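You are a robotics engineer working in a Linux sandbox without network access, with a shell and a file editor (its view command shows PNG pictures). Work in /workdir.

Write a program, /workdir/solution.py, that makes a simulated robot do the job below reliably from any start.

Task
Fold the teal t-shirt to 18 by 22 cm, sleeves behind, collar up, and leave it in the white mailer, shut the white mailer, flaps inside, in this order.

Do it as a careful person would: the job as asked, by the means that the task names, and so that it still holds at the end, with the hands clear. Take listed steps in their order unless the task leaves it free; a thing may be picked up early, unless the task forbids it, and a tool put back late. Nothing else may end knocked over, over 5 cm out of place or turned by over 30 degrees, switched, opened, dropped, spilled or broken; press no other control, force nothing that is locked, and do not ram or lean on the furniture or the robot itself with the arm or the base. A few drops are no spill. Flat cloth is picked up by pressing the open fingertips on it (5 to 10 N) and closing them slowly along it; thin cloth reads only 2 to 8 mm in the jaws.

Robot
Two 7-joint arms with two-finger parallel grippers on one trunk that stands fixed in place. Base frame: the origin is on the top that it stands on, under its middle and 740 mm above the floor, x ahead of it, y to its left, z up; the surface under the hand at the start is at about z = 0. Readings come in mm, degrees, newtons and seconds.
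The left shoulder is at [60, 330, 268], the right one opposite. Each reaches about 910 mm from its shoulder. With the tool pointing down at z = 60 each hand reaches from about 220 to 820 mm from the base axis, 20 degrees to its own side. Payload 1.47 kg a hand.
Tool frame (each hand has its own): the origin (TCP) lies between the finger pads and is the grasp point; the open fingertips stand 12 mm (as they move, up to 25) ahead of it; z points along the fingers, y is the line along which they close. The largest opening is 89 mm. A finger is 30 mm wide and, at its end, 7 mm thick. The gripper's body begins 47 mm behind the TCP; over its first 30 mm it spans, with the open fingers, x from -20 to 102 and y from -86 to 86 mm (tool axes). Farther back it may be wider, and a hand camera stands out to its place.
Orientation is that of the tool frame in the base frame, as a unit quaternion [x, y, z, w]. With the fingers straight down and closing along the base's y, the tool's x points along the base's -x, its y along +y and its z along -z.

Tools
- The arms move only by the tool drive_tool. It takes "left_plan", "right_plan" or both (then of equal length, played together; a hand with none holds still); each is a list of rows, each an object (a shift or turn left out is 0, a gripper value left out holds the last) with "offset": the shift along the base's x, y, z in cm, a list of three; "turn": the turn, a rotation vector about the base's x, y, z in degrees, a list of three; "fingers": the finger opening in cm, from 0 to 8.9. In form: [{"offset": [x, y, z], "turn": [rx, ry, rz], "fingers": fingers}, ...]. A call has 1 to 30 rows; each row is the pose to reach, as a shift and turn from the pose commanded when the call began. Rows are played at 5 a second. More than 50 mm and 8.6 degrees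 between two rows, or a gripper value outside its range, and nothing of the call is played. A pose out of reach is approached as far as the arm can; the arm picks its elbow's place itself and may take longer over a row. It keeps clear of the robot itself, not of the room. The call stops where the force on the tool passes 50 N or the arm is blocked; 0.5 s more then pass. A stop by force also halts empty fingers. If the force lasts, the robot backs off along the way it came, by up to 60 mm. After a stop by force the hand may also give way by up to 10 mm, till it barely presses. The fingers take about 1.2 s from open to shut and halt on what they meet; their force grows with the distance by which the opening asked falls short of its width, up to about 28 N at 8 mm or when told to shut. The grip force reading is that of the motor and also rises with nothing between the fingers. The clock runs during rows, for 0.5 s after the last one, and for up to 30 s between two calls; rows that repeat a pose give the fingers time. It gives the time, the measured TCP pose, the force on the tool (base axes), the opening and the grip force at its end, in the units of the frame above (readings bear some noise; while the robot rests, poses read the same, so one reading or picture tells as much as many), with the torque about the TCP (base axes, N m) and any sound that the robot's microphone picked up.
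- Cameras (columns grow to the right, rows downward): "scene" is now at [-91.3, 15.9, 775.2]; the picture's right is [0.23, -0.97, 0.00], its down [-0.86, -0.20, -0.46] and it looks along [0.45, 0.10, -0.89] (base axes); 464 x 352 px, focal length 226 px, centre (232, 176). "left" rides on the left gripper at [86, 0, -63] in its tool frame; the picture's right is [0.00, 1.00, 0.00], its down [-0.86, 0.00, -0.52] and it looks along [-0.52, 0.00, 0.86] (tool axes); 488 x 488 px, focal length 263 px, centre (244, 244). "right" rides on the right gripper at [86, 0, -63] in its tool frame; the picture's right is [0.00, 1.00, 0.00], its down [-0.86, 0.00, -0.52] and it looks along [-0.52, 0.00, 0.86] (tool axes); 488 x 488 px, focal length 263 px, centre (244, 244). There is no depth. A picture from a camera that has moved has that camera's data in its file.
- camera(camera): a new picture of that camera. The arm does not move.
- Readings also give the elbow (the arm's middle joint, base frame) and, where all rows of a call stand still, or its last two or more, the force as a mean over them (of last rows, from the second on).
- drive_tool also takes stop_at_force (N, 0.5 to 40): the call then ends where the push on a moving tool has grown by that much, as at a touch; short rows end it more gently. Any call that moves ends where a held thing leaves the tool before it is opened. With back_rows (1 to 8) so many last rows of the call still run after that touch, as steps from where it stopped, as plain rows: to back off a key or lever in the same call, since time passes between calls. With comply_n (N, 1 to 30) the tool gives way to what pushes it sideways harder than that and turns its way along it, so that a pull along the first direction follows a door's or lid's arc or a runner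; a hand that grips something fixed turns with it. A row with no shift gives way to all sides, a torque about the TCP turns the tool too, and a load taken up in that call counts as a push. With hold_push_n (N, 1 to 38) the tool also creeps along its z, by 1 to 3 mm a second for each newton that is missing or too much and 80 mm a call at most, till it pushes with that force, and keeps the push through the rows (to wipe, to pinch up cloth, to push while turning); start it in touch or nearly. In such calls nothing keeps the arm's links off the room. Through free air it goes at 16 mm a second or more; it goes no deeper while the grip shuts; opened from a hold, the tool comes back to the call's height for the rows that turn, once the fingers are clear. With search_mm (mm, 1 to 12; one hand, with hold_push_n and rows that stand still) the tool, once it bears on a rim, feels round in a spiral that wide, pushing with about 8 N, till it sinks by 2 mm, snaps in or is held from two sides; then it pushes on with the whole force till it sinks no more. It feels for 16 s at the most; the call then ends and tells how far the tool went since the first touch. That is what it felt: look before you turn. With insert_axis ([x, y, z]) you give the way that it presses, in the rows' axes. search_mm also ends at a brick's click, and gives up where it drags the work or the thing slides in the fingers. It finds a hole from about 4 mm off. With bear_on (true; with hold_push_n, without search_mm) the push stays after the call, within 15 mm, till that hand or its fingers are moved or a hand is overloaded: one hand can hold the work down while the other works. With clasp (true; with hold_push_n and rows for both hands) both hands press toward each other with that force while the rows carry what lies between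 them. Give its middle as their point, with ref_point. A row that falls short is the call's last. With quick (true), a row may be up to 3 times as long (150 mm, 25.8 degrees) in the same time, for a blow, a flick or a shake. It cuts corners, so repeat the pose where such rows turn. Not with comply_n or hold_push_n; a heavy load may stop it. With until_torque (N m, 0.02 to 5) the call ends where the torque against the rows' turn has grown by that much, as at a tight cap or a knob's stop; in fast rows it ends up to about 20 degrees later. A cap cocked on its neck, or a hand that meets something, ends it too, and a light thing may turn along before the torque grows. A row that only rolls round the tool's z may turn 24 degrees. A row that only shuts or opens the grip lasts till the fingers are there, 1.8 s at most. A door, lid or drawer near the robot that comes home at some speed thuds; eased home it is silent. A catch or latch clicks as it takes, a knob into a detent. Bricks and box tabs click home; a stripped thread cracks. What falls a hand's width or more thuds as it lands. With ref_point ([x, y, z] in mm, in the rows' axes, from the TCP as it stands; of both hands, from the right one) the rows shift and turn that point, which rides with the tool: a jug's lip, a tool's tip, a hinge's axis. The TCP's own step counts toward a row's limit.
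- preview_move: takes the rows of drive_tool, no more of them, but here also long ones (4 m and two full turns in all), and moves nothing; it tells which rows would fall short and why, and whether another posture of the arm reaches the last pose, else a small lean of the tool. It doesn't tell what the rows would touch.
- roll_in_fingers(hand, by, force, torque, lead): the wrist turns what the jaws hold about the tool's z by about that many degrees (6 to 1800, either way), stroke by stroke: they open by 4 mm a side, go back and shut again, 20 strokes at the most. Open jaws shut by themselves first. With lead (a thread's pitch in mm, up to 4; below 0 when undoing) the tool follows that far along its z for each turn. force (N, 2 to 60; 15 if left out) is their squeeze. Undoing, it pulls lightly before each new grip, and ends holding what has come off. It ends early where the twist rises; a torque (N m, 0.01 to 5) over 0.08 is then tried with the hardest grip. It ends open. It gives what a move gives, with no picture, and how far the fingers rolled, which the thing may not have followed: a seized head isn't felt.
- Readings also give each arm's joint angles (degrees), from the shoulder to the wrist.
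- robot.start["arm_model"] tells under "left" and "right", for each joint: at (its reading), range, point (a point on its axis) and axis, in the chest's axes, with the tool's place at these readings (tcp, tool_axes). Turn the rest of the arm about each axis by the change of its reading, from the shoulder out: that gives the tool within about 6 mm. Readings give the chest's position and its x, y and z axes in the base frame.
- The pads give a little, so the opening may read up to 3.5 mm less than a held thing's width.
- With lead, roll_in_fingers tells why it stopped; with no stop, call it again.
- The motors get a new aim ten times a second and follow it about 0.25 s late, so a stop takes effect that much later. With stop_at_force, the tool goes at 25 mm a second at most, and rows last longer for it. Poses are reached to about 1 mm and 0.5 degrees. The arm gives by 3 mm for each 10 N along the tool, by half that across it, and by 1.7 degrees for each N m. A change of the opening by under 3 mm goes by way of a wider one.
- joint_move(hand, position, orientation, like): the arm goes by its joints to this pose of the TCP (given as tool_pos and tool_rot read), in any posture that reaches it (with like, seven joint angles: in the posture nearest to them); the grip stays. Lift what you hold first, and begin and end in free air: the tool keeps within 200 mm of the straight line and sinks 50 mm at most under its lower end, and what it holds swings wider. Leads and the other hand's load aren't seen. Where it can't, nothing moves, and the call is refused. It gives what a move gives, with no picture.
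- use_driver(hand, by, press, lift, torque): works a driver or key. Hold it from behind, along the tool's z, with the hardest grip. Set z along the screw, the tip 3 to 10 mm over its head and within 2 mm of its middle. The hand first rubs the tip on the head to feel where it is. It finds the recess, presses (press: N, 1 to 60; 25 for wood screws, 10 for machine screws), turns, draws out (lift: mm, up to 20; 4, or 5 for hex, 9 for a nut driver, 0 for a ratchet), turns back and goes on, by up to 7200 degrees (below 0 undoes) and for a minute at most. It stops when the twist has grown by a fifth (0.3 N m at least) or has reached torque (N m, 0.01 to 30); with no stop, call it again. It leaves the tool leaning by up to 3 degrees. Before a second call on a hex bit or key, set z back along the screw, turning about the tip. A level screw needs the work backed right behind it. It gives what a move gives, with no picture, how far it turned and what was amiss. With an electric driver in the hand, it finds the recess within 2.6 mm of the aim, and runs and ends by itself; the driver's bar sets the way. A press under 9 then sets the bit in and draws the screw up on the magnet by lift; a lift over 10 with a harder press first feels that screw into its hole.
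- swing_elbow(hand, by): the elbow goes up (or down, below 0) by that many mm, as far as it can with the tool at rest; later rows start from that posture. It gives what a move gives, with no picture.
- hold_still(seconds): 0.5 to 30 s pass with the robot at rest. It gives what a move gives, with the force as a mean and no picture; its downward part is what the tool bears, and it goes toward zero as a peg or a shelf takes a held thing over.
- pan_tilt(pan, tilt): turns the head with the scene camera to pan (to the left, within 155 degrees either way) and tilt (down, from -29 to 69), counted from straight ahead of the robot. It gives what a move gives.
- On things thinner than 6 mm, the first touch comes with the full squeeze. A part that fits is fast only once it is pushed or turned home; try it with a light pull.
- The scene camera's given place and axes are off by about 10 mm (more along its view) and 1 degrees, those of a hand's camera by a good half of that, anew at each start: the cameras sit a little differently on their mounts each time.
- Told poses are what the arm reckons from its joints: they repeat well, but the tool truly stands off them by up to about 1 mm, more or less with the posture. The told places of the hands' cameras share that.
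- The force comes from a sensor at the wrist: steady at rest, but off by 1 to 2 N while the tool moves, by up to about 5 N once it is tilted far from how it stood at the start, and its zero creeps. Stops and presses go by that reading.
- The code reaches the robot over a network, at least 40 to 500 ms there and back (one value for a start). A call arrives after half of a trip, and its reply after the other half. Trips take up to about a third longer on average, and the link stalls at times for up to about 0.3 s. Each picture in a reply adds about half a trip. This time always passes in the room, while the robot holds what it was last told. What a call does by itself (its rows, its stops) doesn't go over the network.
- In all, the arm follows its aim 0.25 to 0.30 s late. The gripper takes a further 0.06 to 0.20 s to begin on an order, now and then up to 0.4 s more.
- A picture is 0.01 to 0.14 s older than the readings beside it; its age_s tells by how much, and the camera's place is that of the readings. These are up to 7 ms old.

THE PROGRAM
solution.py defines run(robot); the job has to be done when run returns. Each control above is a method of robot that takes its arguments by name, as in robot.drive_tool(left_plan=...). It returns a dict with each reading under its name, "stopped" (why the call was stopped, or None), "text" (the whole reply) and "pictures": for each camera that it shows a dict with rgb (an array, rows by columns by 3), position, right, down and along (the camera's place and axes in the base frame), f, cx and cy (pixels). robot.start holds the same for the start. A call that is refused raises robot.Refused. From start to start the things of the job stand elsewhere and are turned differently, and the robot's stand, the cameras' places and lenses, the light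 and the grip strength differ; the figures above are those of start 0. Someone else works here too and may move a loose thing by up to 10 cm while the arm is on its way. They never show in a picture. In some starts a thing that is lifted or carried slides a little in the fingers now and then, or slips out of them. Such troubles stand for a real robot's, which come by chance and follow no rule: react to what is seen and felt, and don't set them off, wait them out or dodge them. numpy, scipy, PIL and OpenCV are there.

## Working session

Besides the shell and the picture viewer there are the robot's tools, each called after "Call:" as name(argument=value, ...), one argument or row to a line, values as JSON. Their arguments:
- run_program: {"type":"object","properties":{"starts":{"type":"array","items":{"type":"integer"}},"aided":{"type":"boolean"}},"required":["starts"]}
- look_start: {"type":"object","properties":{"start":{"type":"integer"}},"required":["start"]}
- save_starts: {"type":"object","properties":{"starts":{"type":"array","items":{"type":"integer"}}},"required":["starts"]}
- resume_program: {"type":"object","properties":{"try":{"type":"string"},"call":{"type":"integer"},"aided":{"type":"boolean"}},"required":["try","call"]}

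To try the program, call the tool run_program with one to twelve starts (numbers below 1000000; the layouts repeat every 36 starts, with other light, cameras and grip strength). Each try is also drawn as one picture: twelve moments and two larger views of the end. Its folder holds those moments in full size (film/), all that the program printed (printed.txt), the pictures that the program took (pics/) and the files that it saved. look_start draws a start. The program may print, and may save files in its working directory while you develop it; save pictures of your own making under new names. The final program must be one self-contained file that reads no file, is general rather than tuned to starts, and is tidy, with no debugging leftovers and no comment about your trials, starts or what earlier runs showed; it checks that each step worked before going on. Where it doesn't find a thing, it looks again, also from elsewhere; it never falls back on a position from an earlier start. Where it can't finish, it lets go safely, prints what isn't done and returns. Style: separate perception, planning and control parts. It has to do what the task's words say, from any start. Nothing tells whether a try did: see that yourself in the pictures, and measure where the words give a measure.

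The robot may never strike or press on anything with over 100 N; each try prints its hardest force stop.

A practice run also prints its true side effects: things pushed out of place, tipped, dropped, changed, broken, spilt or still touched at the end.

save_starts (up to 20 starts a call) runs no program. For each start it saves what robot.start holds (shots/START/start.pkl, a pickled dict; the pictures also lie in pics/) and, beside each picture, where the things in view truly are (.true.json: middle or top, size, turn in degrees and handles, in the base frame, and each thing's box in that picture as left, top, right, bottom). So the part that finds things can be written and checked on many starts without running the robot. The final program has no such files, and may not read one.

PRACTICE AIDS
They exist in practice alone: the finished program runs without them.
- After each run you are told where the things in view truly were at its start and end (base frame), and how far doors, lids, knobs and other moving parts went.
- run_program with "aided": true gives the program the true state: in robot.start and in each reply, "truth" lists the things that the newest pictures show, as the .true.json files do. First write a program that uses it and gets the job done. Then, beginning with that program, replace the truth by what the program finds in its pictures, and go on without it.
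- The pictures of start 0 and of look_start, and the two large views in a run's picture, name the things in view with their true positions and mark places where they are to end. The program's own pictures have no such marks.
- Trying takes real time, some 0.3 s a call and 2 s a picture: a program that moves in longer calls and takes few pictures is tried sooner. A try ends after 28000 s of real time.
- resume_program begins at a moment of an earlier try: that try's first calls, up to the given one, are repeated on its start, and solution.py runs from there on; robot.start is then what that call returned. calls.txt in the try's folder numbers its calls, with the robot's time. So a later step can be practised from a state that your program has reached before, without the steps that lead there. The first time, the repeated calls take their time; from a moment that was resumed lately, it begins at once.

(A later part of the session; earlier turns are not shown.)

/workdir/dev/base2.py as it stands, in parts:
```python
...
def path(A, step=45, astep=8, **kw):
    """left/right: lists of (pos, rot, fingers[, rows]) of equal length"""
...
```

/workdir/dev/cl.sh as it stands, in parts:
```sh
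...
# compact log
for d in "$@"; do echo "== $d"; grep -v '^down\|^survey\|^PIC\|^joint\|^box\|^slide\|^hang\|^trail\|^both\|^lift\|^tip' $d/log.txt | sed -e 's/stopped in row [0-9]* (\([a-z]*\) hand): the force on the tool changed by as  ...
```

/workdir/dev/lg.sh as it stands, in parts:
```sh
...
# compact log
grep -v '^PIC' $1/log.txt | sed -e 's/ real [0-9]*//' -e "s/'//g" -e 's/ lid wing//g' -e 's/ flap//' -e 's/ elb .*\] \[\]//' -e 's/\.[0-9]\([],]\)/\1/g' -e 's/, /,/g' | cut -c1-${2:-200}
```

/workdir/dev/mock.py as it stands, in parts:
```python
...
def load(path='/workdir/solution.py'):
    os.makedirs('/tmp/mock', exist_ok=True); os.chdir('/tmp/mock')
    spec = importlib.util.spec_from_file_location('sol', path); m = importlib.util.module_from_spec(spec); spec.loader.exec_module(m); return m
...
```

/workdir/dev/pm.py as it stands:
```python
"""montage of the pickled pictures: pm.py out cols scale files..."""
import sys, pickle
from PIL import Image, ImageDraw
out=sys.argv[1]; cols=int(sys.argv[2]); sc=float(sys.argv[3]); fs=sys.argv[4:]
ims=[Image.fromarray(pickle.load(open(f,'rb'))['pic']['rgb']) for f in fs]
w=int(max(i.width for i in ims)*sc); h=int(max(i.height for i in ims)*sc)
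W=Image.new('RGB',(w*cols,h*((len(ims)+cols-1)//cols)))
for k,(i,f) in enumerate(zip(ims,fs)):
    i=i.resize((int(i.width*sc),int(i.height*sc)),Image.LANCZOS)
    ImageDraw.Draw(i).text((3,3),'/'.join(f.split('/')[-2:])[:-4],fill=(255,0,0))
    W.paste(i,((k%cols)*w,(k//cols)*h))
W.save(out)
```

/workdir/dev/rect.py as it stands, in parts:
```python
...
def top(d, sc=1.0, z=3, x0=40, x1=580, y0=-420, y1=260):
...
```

```bash
cd /workdir && cut -c1-200 runs/012_start6/log.txt | grep -v '^      T\|^PIC' | sed -e 's/ real [0-9]*//; s/\.[0-9]\([],]\)/\1/g' | cut -c1-175; grep heard runs/012_start6/log.txt | head; grep -i 'click\|thud' -r runs/012_start6/*.txt | cut -c1-200 | head -5
```

```text
near t=13.8  | l [252, 625, 248] F[-2, -1, 0] o39.6 g0.0 | r [206, 136, 222] F[0, 0, 0] o39.6 g0.0
grip t=16.8  | l [252, 625, 248] F[-1, -0, 0] o39.6 g0.1 | r [206, 242, 199] F[1, 0, 0] o3.3 g25.2
lid t=18.1  | l [252, 625, 248] F[-1, -1, 0] o39.6 g0.1 | r [239, 242, 195] F[-0, 0, 0] o3.3 g25.2
    {'lid': 13, 'tuck flap': 1, 'left lid wing': 0, 'right lid wing': 0.0} ([321, 384, 2], 90, 0)
lgrip t=21.4  | l [244, 552, 215] F[-1, -1, 0] o3.3 g24.9 | r [240, 242, 195] F[0, 0, 0] o3.3 g25.3
turn40 t=23.4  | l [270, 543, 209] F[-2, -1, 0] o3.3 g24.6 | r [240, 242, 195] F[-0, 0, 0] o3.3 g25.2
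turn120 t=26.9  | l [278, 495, 207] F[-0, 4, 0] o2.6 g24.6 | r [240, 240, 194] F[-0, -5, 1] o3.3 g25.7
ease t=30.7  | l [332, 554, 218] F[-2, -1, -0] o24.1 g0.1 | r [239, 242, 195] F[0, -0, 0] o3.3 g25.1
    {'lid': 12, 'tuck flap': 1, 'left lid wing': 0, 'right lid wing': 60.4} ([322, 384, 2], 90, 0)
stage2 t=35.6  | l [237, 493, 212] F[-0, 0, -0] o50.5 g0.6 | r [238, 242, 195] F[-1, -2, 1] o3.3 g25.0
    {'lid': 12, 'tuck flap': 1, 'left lid wing': -0, 'right lid wing': 152.5} ([317, 386, 2], 91, 0)
pinch t=37.1  | l [246, 493, 211] F[-3, -0, 3] o9.6 g23.5 | r [240, 242, 195] F[0, 1, 0] o3.3 g25.0
    {'lid': 12, 'tuck flap': 1, 'left lid wing': -0, 'right lid wing': 172.0} ([319, 385, 2], 91, 0)
free t=39.9  | l [276, 578, 204] F[-1, -0, 0] o75.9 g0.1 | r [240, 242, 195] F[-0, 0, 0] o3.3 g25.4
    {'lid': 12, 'tuck flap': 1, 'left lid wing': -0, 'right lid wing': 89.7} ([320, 385, 2], 90, 0)
to tuck t=46.2  | l [269, 315, 313] F[-0, -0, -0] o2.6 g24.8 | r [240, 242, 195] F[-0, 0, 0] o3.3 g25.2
turn40 t=48.4  | l [290, 316, 299] F[-1, -2, -0] o2.6 g24.6 | r [240, 243, 195] F[0, 1, 0] o2.6 g25.4
turn96 t=51.5  | l [296, 315, 265] F[-1, -3, 2] o3.3 g25.1 | r [240, 243, 194] F[-0, 1, 0] o2.6 g24.9
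ease t=55.7  | l [346, 315, 323] F[-1, -1, 0] o24.1 g0.0 | r [240, 242, 195] F[-0, 0, 0] o3.3 g25.1
    {'lid': 12, 'tuck flap': 47, 'left lid wing': -0, 'right lid wing': 89.7} ([320, 385, 2], 90, 0)
stage2 t=60.0  | l [251, 316, 259] F[2, -0, 4] o50.5 g1.3 | r [238, 243, 195] F[-2, 0, 0] o3.3 g25.3
    {'lid': 12, 'tuck flap': 151, 'left lid wing': 0, 'right lid wing': 89.7} ([319, 385, 2], 90, 0)
pinch t=62.0  | l [258, 315, 256] F[0, 0, 0] o9.2 g27.1 | r [240, 242, 195] F[-0, 0, 0] o3.3 g25.7
    {'lid': 12, 'tuck flap': 172, 'left lid wing': -0, 'right lid wing': 89.7} ([321, 385, 2], 90, 0)
roff t=65.1  | l [258, 315, 256] F[-1, -0, 0] o9.2 g27.9 | r [223, 190, 214] F[0, 0, 0] o0.0 g22.5
sweep t=67.9  | l [259, 317, 256] F[2, 3, 0] o9.6 g28.5 | r [277, 214, 201] F[-1, -3, 1] o0.0 g23.2
    {'lid': 11, 'tuck flap': 172, 'left lid wing': 71, 'right lid wing': 89.7} ([324, 387, 2], 91, 0)
sweep t=69.9  | l [258, 317, 256] F[0, 4, 1] o9.6 g28.2 | r [278, 224, 201] F[0, -4, 0] o0.0 g22.2
    {'lid': 11, 'tuck flap': 172, 'left lid wing': 88, 'right lid wing': 89.7} ([323, 387, 2], 91, 0)
lower34 t=72.0  | l [322, 317, 227] F[-1, 2, 3] o9.2 g28.1 | r [321, 225, 168] F[0, -3, 0] o0.0 g21.7
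    {'lid': 32, 'tuck flap': 172, 'left lid wing': 90, 'right lid wing': 89.7} ([321, 386, 2], 90, 0)
lower42 t=73.5  | l [343, 317, 209] F[-2, 3, 2] o9.2 g28.3 | r [335, 226, 151] F[1, -3, 0] o0.0 g21.3
    {'lid': 40, 'tuck flap': 172, 'left lid wing': 90, 'right lid wing': 89.7} ([320, 386, 2], 90, 0)
lower50 t=75.0  | l [363, 317, 188] F[-2, 2, 2] o9.2 g27.6 | r [346, 225, 133] F[0, -3, 0] o0.0 g21.5
    {'lid': 48, 'tuck flap': 172, 'left lid wing': 90, 'right lid wing': 89.7} ([320, 386, 2], 90, 0)
back t=76.6  | l [363, 316, 187] F[-1, -1, 0] o9.2 g27.8 | r [343, 178, 135] F[0, 0, 0] o0.0 g22.7
    {'lid': 48, 'tuck flap': 172, 'left lid wing': 85.2} ([319, 385, 2], 90, 0)
lower62 t=78.2  | l [386, 315, 152] F[-0, -1, 2] o9.2 g27.6 | r [343, 179, 135] F[0, 0, 0] o0.0 g22.9
    {'lid': 60, 'tuck flap': 172, 'left lid wing': 87.3} ([319, 384, 2], 90, 0)
press t=80.9  | l [387, 316, 151] F[1, -0, 0] o9.2 g27.9 | r [323, 247, 147] F[-3, -2, 5] o0.0 g22.6
release t=85.7  | l [489, 440, 260] F[-0, -0, 0] o86.5 g0.1 | r [325, 246, 144] F[-0, 0, 2] o0.0 g23.2
    {'lid': 62, 'tuck flap': 103, 'left lid wing': 87, 'right lid wing': 89.7} ([319, 384, 2], 91, 0)
shut74 t=87.8  | l [489, 440, 260] F[-0, -0, 0] o86.5 g0.0 | r [338, 246, 117] F[-0, 0, 1] o0.0 g22.8
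    {'lid': 74, 'tuck flap': 103, 'left lid wing': 88, 'right lid wing': 89.7} ([321, 383, 2], 91, 0)
shut80 t=89.9  | l [489, 441, 260] F[-0, -0, 0] o86.5 g0.1 | r [341, 246, 104] F[-0, 0, 2] o0.0 g22.8
    {'lid': 80, 'tuck flap': 103, 'left lid wing': 88, 'right lid wing': 89.7} ([321, 383, 2], 91, 0)
shut91 t=92.0  | l [489, 441, 260] F[-0, 0, 0] o86.5 g0.1 | r [345, 247, 80] F[-1, -0, 6] o0.0 g21.7
    {'lid': 90, 'tuck flap': 104, 'left lid wing': 87, 'right lid wing': 89.7} ([323, 384, 2], 91, 0)
off t=93.7  | l [489, 440, 260] F[-0, -0, 0] o86.5 g0.0 | r [345, 246, 139] F[-0, 0, 0] o0.0 g22.9
    {'lid': 90, 'tuck flap': 104, 'left lid wing': 87, 'right lid wing': 89.7} ([323, 383, 2], 91, 0)
    {'lid': 90, 'tuck flap': 103, 'left lid wing': 87, 'right lid wing': 89.7} ([323, 383, 2], 91, 0)
    {'lid': 90, 'tuck flap': 103, 'left lid wing': 87, 'right lid wing': 89.7} ([323, 383, 2], 91, 0)
```

```bash
cd /workdir && ls runs/012_start6 runs/012_start6/film | head -70 | tr '\n' ' '; python3 dev/pm.py pics/m.png 6 0.6 runs/012_start6/p*.pkl
```

```text
runs/012_start6: calls.txt film film.png log.txt p01_right_m.pkl p02_right_m.pkl p03_right_m.pkl p04_right_m.pkl p05_right_m.pkl p06_right_m.pkl p07_right_m.pkl p08_right_m.pkl p09_left_m.pkl p10_right_m.pkl p11_right_m.pkl p12_right_m.pkl p13_right_m.pkl p14_right_m.pkl p15_right_m.pkl p16_left_m.pkl p17_left_m.pkl p18_left_m.pkl p19_left_m.pkl p20_left_m.pkl p21_left_m.pkl p22_scene_m.pkl pics printed.txt rec.pkl solution.py  runs/012_start6/film: 00_0s.png 01_14s.png 02_21s.png 03_36s.png 04_46s.png 05_60s.png 06_65s.png 07_75s.png 08_81s.png 09_92s.png 10_105s.png 11_105s.png 
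```

View /workdir/pics/m.png

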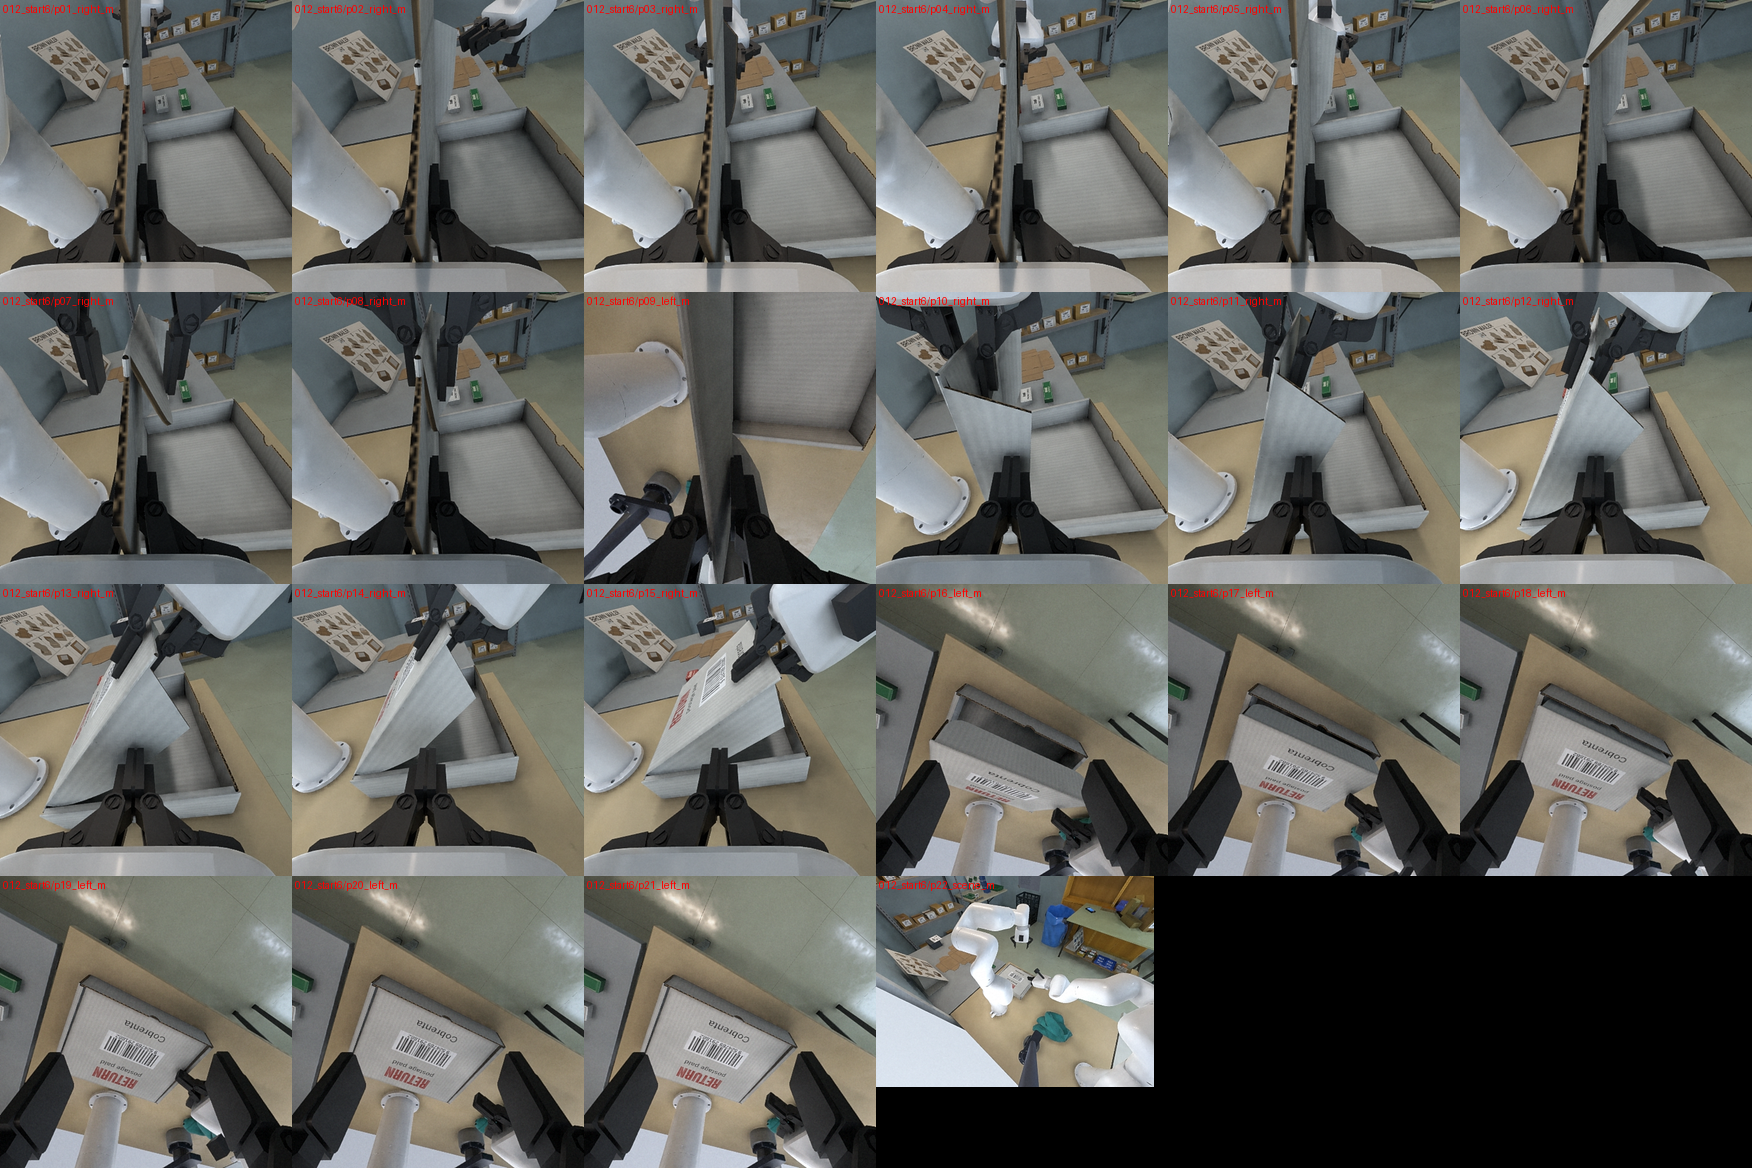

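```bash
cd /workdir && sed -n '/^def lay/,/^def hold_points/p' dev/c3.py; for k in 0 1 3 5; do echo == $k; grep '^FIT\|^holes\|^lay\|^stretch\|PIC.*top\|FAILED' runs/015_start$k/log.txt | grep -v 'scene' | sed -e 's/array(//g; s/np.float64//g; s/\([0-9]\.[0-9]\)[0-9]*/\1/g; s/stopped in row.*as L/FS L/; s/ real[0-9]*//' | cut -c1-150 | head -22; done
```

```text
def lay(A, span, cams, depth):
    y = {'left': min(140, span / 2 - 25)}
    y['right'] = y['left'] - span
    x_end = np.interp(y['right'], [-300, -250, -175], [245, 215, 125])
    z = A.pos['left'][2]
    way = [(535, z), (535, 0.72 * depth), (x_end + 190, 95), (x_end + 70, 48), (x_end, 38)]
    A.move(tag='lay', step=40, **{h: [at(h, [x, y[h], z], cams[h], axis=ACROSS if x < 400 else None) for x, z in way] for h in HANDS})


def hold_points(lie, mask):
== 0
PIC 2 right top 160,-46,1|194,-105,1|216,-141,5|112,19,1 neck 178,-169,1 open 0.2 top 73.0 box 363,448,2 85.0
FIT 1.8 307,-64,322,142,-281 print 0.0 missing 77664 None
PIC 3 right trail 300,-176,2|378,-155,2|362,106,1|431,-11,1 neck 392,184,112 open 0.3 top 135.0 box 363,448,2 85.0
stretch t61 stopped in row 2 (right hand): the force on the tool changed by as much as was a L 400,147,399 F-0,-2,-0 o4.5 R 400,-317,400 F0,1,0 o3.9
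lay t66  L 245,140,39 F0,-1,-0 o4.5 R 245,-308,38 F0,0,0 o3.9
PIC 4 right top 240,-323,3|486,-184,8|435,150,8|407,-65,14 neck 239,122,7 open 0.6 top 28.0 box 363,448,2 85.0
FIT 0.2 181,-63,156,1,217 print 0.0 missing 65728 ('hem', [ 471.2, -179.9]), [ 246.7, -314.3]), (279.0))
stretch t88 FS L 399,122,481 F0,-2,-0 o3.6 R 400,-171,480 F0,2,-0 o2.8
holes 331 of 8724
lay t94  L 126,114,38 F0,-0,-0 o3.6 R 124,-164,38 F0,0,0 o2.8
PIC 6 right top 100,-164,26|88,122,17|428,153,25|409,-249,12 neck 502,-16,0 open 0.9 top 26.0 box 363,448,2 85.0
FIT 0.2 309,-22,92,-81,-105 print 0.0 missing 64 ('hem', [ 99.8, 103.2]), [ 101.8, -163.0]), (279.0))
PINCH FAILED
== 1
PIC 2 right top 160,-46,1|194,-105,1|216,-141,5|112,19,1 neck 178,-169,1 open 0.2 top 73.0 box 362,447,2 86.0
FIT 1.9 320,-37,325,145,-285 print 0.0 missing 79424 None
PIC 3 right trail 370,-168,13|376,-82,2|385,104,1|423,-12,1 neck 391,205,87 open 0.3 top 147.0 box 362,447,2 86.0
stretch t55 FS L 400,131,399 F1,-1,0 o4.5 R 400,-301,400 F0,1,-0 o6.0
lay t60  L 231,139,38 F1,-0,0 o4.5 R 230,-276,39 F0,0,0 o5.1
PIC 4 right top 229,-297,9|444,-150,11|360,122,18|408,-60,12 neck 256,139,11 open 0.5 top 32.0 box 362,447,2 86.0
FIT 0.5 183,-39,147,-1,192 print 0.0 missing 57872 ('hem', [ 430.4, -137.9]), [ 220.5, -266.1]), (279.0))
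stretch t84 FS L 400,114,480 F0,-2,-0 o3.6 R 400,-163,480 F0,2,-0 o3.3
holes 332 of 7005
lay t90  L 125,106,38 F1,-0,0 o3.6 R 125,-156,39 F1,0,2 o3.3
PIC 6 right top 132,-162,29|124,96,15|432,168,7|360,-184,17 neck 476,-91,2 open 0.8 top 33.0 box 362,447,2 86.0
FIT 0.7 320,-58,85,86,-153 print 0.0 missing 12320 None
PIC 7 right trail 246,-242,4|373,-33,2|391,212,122|364,-213,1 neck 378,9,2 open 0.3 top 131.0 box 362,447,2 86.0
stretch t128 stopped in row 2 (right hand): the force on the tool changed by as much as was a L 400,173,400 F0,-2,-0 o3.6 R 400,-343,400 F0,1,-0 o3.6
lay t133  L 246,140,38 F0,-0,0 o3.6 R 244,-360,38 F0,0,-0 o3.6
PIC 8 right top 228,-380,4|420,-146,1|236,147,13|497,-246,9 neck 428,-2,2 open 0.6 top 30.0 box 362,447,2 86.0
FIT 0.1 278,-112,129,-3,234 print 0.0 missing 32048 ('shoulders', [329.6,  77.1]), [ 468.4, -102.5]), (224.0))
stretch t151 stopped in row 1 (right hand): the force on the tool changed by as much as was a L 400,96,480 F0,-2,-0 o3.3 R 400,-149,480 F0,1,-0 o2.4
lay t157  L 125,91,38 F0,-0,0 o3.3 R 125,-139,38 F0,0,0 o2.4
PIC 9 right top 490,-200,2|483,98,14|220,156,3|204,-140,14 neck 65,-26,5 open 0.8 top 29.0 box 362,447,2 86.0
FIT 0.4 270,-54,272,88,-177 print 5116.0 missing 6176 ('hem', [ 481.9, -180.7]), [473.7  ,  94.7]), (279.0))
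stretch t176 stopped in row 1 (right hand): the force on the tool changed by as much as was a L 400,125,480 F0,-2,-0 o2.7 R 400,-174,480 F0,2,-0 o3.3
== 3
PIC 2 right top 160,-46,1|194,-105,1|216,-141,5|112,19,1 neck 178,-169,1 open 0.2 top 73.0 box 365,435,2 86.0
FIT 1.8 314,-62,320,140,-282 print 56.0 missing 78096 None
PIC 3 right trail 350,-186,12|382,-142,2|395,82,1|417,-10,2 neck 395,191,107 open 0.3 top 139.0 box 365,435,2 86.0
stretch t53 stopped in row 2 (right hand): the force on the tool changed by as much as was a L 400,144,400 F0,-1,-0 o4.3 R 401,-312,400 F-0,2,-0 o6.2
lay t59  L 245,139,38 F0,-0,-0 o4.3 R 245,-300,39 F0,0,-0 o6.2
PIC 4 right top 236,-322,12|432,-209,12|404,94,19|404,-72,14 neck 255,129,18 open 0.5 top 36.0 box 365,435,2 86.0
FIT 0.5 226,-58,201,-2,211 print 0.0 missing 50960 ('hem', [ 237.2, -310.0]), [ 425.5, -204.5]), (279.0))
stretch t79 stopped in row 1 (right hand): the force on the tool changed by as much as was a L 400,122,480 F0,-2,-0 o3.1 R 400,-175,481 F-0,2,-0 o3.5
holes 337 of 8672
lay t85  L 125,116,38 F1,-0,0 o2.7 R 125,-165,38 F-0,0,-0 o3.5
PIC 6 right top 81,-159,26|103,120,21|433,131,27|402,-193,24 neck 501,-51,2 open 0.9 top 31.0 box 365,435,2 86.0
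FIT 0.4 309,-52,78,77,-129 print 0.0 missing 1808 ('hem', [105.8, 108.9]), [  80.6, -143.0]), (279.0))
PIC 8 right side1 61,-147,18|99,71,10|417,-32,26|391,-185,24 neck 492,-42,2 open 0.7 top 39.0 box 365,433,2 86.0
PINCH FAILED
PIC 10 right side2 61,-147,18|99,71,10|417,-32,26|391,-185,24 neck 492,-42,2 open 0.7 top 39.0 box 365,433,2 86.0
PINCH FAILED
PIC 12 right half -34,-198,16|-45,28,10|234,-22,16|295,-135,24 neck 315,37,2 open 0.6 top 39.0 box 365,433,2 86.0
== 5
PIC 2 right top 160,-96,1|194,-155,1|216,-191,5|112,-31,1 neck 178,-219,1 open 0.2 top 73.0 box 364,449,2 85.0
FIT 1.7 308,-110,320,140,-307 print 0.0 missing 77584 None
PIC 3 right trail 362,-182,13|411,-151,2|345,88,1|441,-12,1 neck 393,194,102 open 0.3 top 135.0 box 364,449,2 85.0
stretch t51 stopped in row 2 (right hand): the force on the tool changed by as much as was a L 400,138,399 F0,-1,-0 o3.4 R 400,-308,400 F-0,1,0 o4.6
lay t56  L 239,140,39 F0,-0,0 o3.4 R 239,-290,39 F1,-0,-0 o4.6
PIC 4 right top 216,-312,13|473,-174,4|411,167,8|403,-61,13 neck 245,134,9 open 0.6 top 28.0 box 364,449,2 85.0
FIT 0.2 188,-39,150,-1,215 print 0.0 missing 61952 ('hem', [ 455.0, -169.2 ]), [ 222.7, -297.8 ]), (279.0))
stretch t76 FS L 400,120,481 F-0,-2,-0 o3.4 R 400,-172,480 F0,2,-0 o2.3
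holes 224 of 7036
lay t82  L 126,114,38 F0,-0,-0 o3.4 R 124,-163,38 F1,0,0 o2.3
PIC 6 right top 93,-165,29|84,119,8|420,216,6|413,-170,24 neck 503,-19,2 open 0.9 top 29.0 box 364,449,2 85.0
FIT 0.3 312,-16,87,82,-150 print 0.0 missing 0 ('hem', [ 98.6, 113.5]), [  93.9, -151.0]), (279.0))
PIC 8 right side1 79,-133,26|86,70,22|403,-28,24|404,-163,24 neck 497,-13,2 open 0.7 top 29.0 box 364,449,2 85.0
```

```bash
cd /workdir && python3 dev/rect.py pics/m.png 6 0.45 $(for k in 0 1 3 5; do ls runs/015_start$k/p*right_top.pkl; done) runs/016_start0/p*right*.pkl runs/019_start0/p*right*.pkl
```

```text
(no output)
```

View /workdir/pics/m.png

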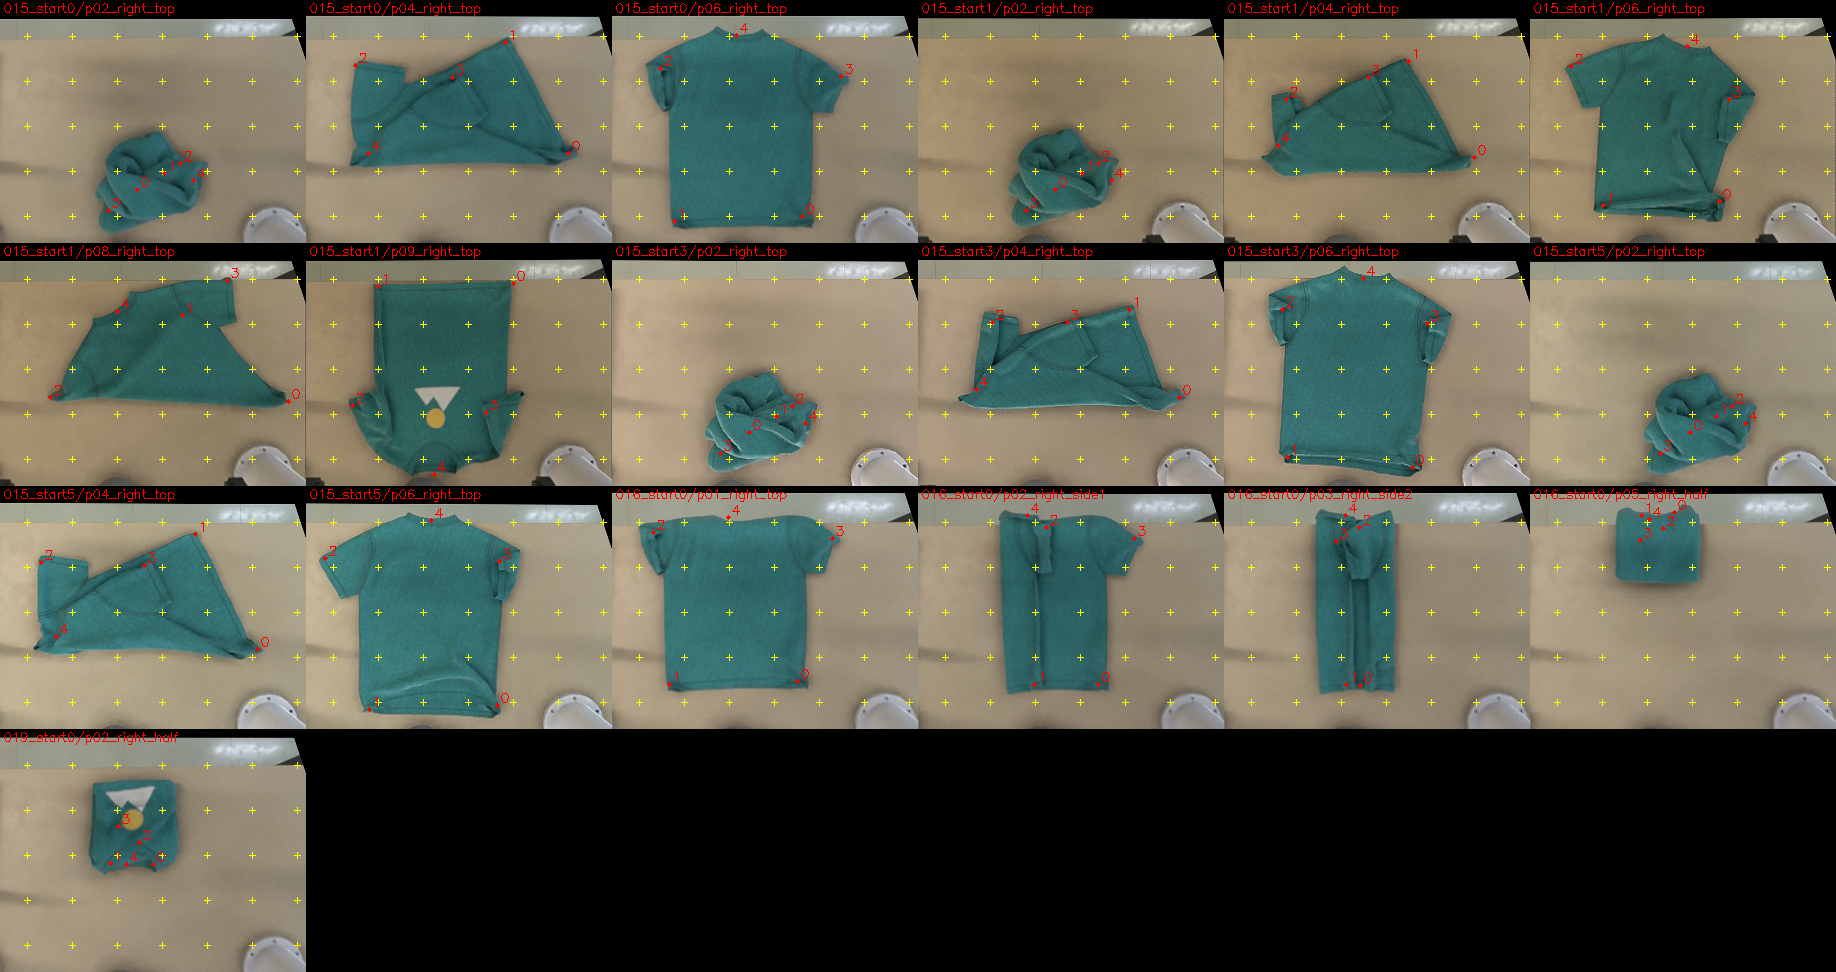

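```bash
cd /workdir && python3 - <<'F'
import json,glob
for k in (0,5):
    seen={}
    for f in glob.glob('shots/%d/pics/*.true.json'%k):
        d=json.load(open(f)); d=d if isinstance(d,list) else d['things']
        for t in d:
            if 'mailer' not in t['name'] or t['name']=='white mailer': seen[t['name']]=t
    for n,t in seen.items(): print(k,n,t.get('centre'),t.get('size'),t.get('yaw'))
F
cat > /tmp/t.py <<'F'
import sys,pickle; sys.path.insert(0,'/workdir/dev')
from rect import *
ims=[top(pickle.load(open('/workdir/runs/020_start%d/p01_left_v0.pkl'%k,'rb')),1.0,0,100,600,100,850) for k in (13,7)]
cv2.imwrite('/workdir/pics/m.png',np.hstack(ims)[...,::-1])
F
python3 /tmp/t.py; grep -h "slide\|^box" runs/015_start5/log.txt runs/014_start5/log.txt | cut -c1-120
```

```text
0 teal t-shirt [178.0, -54.0, 26.0] None None
0 white mailer [288.0, 311.0, 2.0] [286.0, 228.0, 3.0] 81.0
0 pencil tin [345.0, 710.0, 8.0] [130.0, 30.0, 16.0] 86.0
0 cable box [265.0, 710.0, 9.0] [100.0, 40.0, 17.0] 90.0
0 card pack [180.0, 710.0, 9.0] [66.0, 44.0, 17.0] 93.0
5 teal t-shirt [178.0, -104.0, 26.0] None None
5 white mailer [320.0, 330.0, 2.0] [286.0, 228.0, 3.0] 90.0
box t12  L 434,330,60 F0,-0,0 o2.7 R 330,-100,380 F-0,-0,0 o88.9 real17
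slide t17  L 470,450,300 F0,-0,-0 o44.1 R 330,-100,380 F-0,0,0 o88.9 real26
box t14  L 433,330,59 F-1,-0,1 o2.7 R 329,-100,380 F0,-0,0 o88.9 real14
slide t19  L 399,250,319 F0,-0,-0 o44.1 R 330,-100,380 F0,0,0 o88.9 real25
```

View /workdir/pics/m.png

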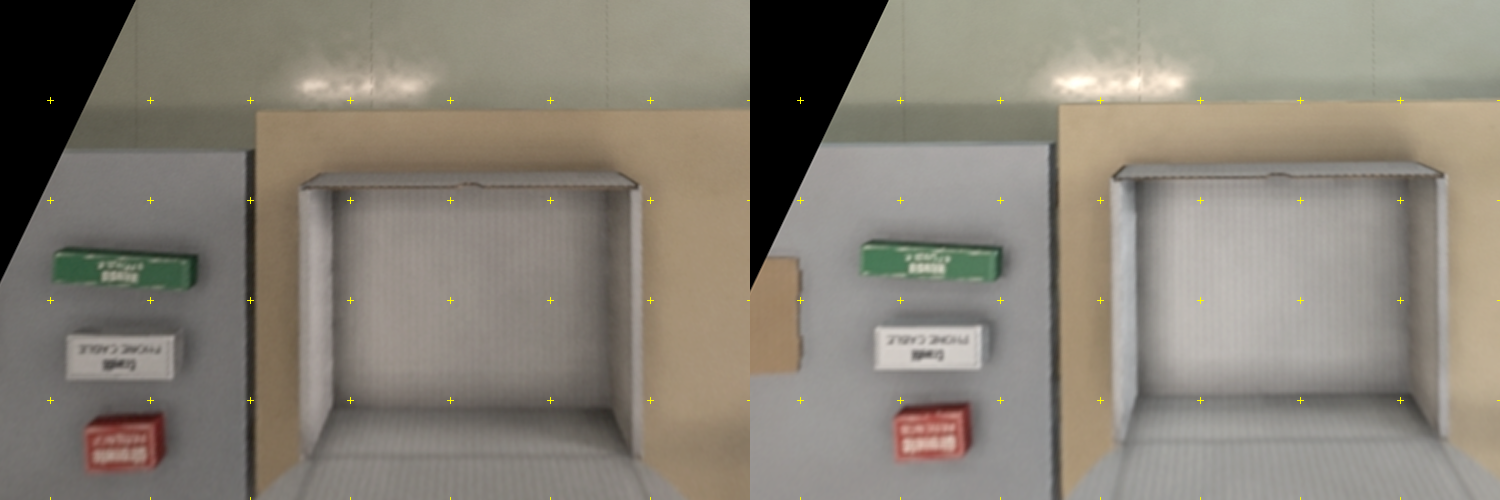

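```bash
cd /workdir && ls /tmp/syn; grep -v '^PIC' runs/019_start0/log.txt | cut -c1-130 | sed 's/ real.*//' ; grep -v '^PIC' runs/016_start0/log.txt | sed 's/ real.*//; s/np.float64//g' | cut -c1-170 | head -32; cat dev/inbox.py
```

```text
p_right_flat.pkl
p_right_half.pkl
p_right_hem.pkl
p_right_s1.pkl
p_right_s2.pkl
p_right_up.pkl
q_right_flat.pkl
q_right_half.pkl
q_right_s1.pkl
q_right_s2.pkl
down t163  L 386,29,30 F2,0,9 o44.8 R 386,-82,28 F2,-2,8 o45.1
shut t166  L 386,27,33 F0,0,17 o8.1 R 386,-82,32 F1,-2,14 o8.1
hang t170  L 260,18,250 F0,-1,-0 o7.3 R 260,-98,250 F0,0,-0 o6.7
lay t174  L 435,18,43 F-0,-1,2 o7.3 R 436,-98,43 F-1,0,2 o7.3
free t176  L 444,18,132 F-0,-0,-0 o44.0 R 445,-98,132 F-0,-1,-0 o44.0
survey t180  L 399,250,320 F-0,0,-0 o44.0 R 296,-40,403 F0,-0,-0 o88.8
box t185  L 476,440,60 F-0,0,0 o2.8 R 296,-40,404 F0,-0,-0 o88.8
slide t189  L 469,324,300 F0,-0,-0 o44.0 R 296,-40,404 F0,-0,-0 o88.8
down t194  L 500,560,380 F-0,-0,-0 o44.0 R 450,-36,30 F-2,-2,11 o45.1
shut t196  L 500,560,380 F-0,-0,0 o44.0 R 450,-34,31 F-2,0,13 o6.7
turn t200  L 500,560,380 F0,-0,-0 o44.0 R 352,90,37 F0,-0,0 o5.9
wall t204  L 500,560,380 F0,-1,-0 o44.0 R 357,280,107 F-0,-1,-1 o5.9
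load t207  L 500,560,380 F0,-0,-0 o44.0 R 356,398,40 F0,-1,0 o5.9
off t213  L 500,560,380 F0,-0,-1 o44.0 R 432,180,261 F0,-1,-0 o88.8
view t215  L 440,330,380 F-0,-0,-0 o88.8 R 350,-50,300 F0,-1,-0 o88.8
lay t93  L 170,124,38 F0,-0,-0 o3.6 R 170,-154,38 F0,-0,0 o2.8
free t95  L 149,124,128 F-0,1,-1 o43.7 R 154,-154,127 F1,-0,-0 o43.7
survey t99  L 401,251,320 F-0,-0,-0 o43.7 R 296,-40,404 F0,-0,-0 o88.8
FIT 0.46 359,-11,92,-179,-507 print 0.0 missing 7408
SIDE 361,-13,91 end 433 edges [(80, 207, 205), (125, 200, 212), (220, 155, 155), (300, 155, 155), (405, 152, 152)]
down t104  L 441,175,26 F-1,-0,6 o44.0 R 159,127,26 F-0,-1,4 o44.5
shut t110  L 442,174,28 F-1,-2,10 o4.8 R 160,127,27 F1,-1,6 o5.3
side t113  L 441,-9,38 F-0,0,-0 o4.8 R 160,28,38 F0,0,0 o3.1
free t116  L 441,-34,128 F-0,-0,-0 o43.7 R 160,2,128 F0,-0,0 o43.1
survey t119  L 400,250,320 F0,0,-0 o43.7 R 295,-40,403 F0,-0,0 o88.5
SIDE 362,-0,91 end 437 edges [(80, 201, 77), (125, 233, 75), (220, 156, 74), (300, 155, 71), (409, 156, 66)]
down t125  L 160,-146,26 F-0,1,6 o44.0 R 445,-219,26 F-1,-0,6 o44.0
shut t127  L 161,-147,28 F0,1,8 o2.8 R 446,-218,28 F0,1,8 o3.1
side t131  L 159,-71,38 F0,-0,1 o2.8 R 442,1,38 F0,-0,0 o3.1
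free t134  L 160,-47,128 F-0,-0,0 o44.0 R 441,26,129 F0,-0,0 o43.1
survey t139  L 400,250,320 F0,0,0 o44.0 R 295,-40,403 F0,-0,-0 o88.8
HALF 363,-31,90 [(60, 83, 85), (140, 86, 84), (220, 87, 87), (300, 85, 87), (360, 84, 84)] v 41..445
down t144  L 140,24,27 F1,1,8 o44.8 R 145,-89,26 F1,-1,7 o44.5
shut t146  L 140,21,29 F2,-1,11 o3.6 R 145,-88,28 F2,-0,9 o3.9
half t151  L 549,30,46 F-0,-1,0 o3.1 R 544,-88,46 F0,1,-0 o3.9
free t154  L 564,29,136 F-0,0,0 o43.1 R 559,-87,137 F0,-0,0 o44.0
survey t158  L 400,250,320 F0,0,-0 o43.1 R 295,-40,403 F-0,-0,-0 o88.8
box t163  L 476,441,59 F-0,0,0 o2.8 R 296,-40,404 F0,-0,-0 o88.8
slide t168  L 470,315,300 F0,0,-0 o44.0 R 296,-40,404 F0,-1,0 o88.8
STACK [(60, 95, 83), (120, 98, 86), (180, 98, 82)] v 32..200
down t172  L 500,560,380 F-0,-0,-0 o44.0 R 390,-29,28 F2,-1,9 o51.2
shut t175  L 500,560,380 F-0,0,0 o44.0 R 391,-27,32 F0,-2,16 o8.7
raise t178  L 500,560,380 F-0,0,-0 o44.0 R 472,-30,270 F1,-1,-1 o8.1
carry t184  L 500,560,380 F0,-0,-0 o44.0 R 345,394,312 F0,-0,-1 o7.6
load t188  L 500,560,380 F0,-0,-0 o44.0 R 344,237,62 F0,0,0 o7.6
off t192  L 500,560,380 F0,-0,-0 o44.0 R 424,164,261 F-0,-0,-0 o88.8
view t196  L 440,316,380 F-0,-0,-0 o88.8 R 349,-50,301 F-0,-0,-0 o88.8
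"""rectified view of the shirt in the mailer: inbox.py out files..."""
import sys,pickle,numpy as np,cv2
sys.path.insert(0,'/workdir/dev')
from rect import top
from core import teal,largest
ims=[]
for f in sys.argv[2:]:
    d=pickle.load(open(f,'rb')); p=d['pic']['position']; y=int(round(p[1]/10)*10); sc=1.5
    im=top(d,sc,z=18,x0=210,x1=500,y0=y-170,y1=y+170)
    raw=top({'pic':d['pic']},sc,z=18,x0=210,x1=500,y0=y-170,y1=y+170)
    c=max(cv2.findContours(largest(teal((255*(raw/255.)**1.25).astype(np.uint8))).astype(np.uint8),cv2.RETR_EXTERNAL,cv2.CHAIN_APPROX_NONE)[0],key=len)
    r=cv2.minAreaRect(c); cv2.polylines(im,[cv2.boxPoints(r).astype(np.int32)],True,(255,0,255),1)
    t='%.0f x %.0f fill %.2f'%(*sorted(np.array(r[1])/sc),cv2.contourArea(c)/np.prod(r[1])); print(f,t)
    cv2.putText(im,f.split('/')[-2]+' '+t,(3,14),0,.5,(255,0,0),1); ims.append(im)
n=min(3,len(ims))
while len(ims)%n: ims.append(ims[0]*0)
cv2.imwrite(sys.argv[1],np.vstack([np.hstack(ims[i:i+n]) for i in range(0,len(ims),n)])[...,::-1])
```

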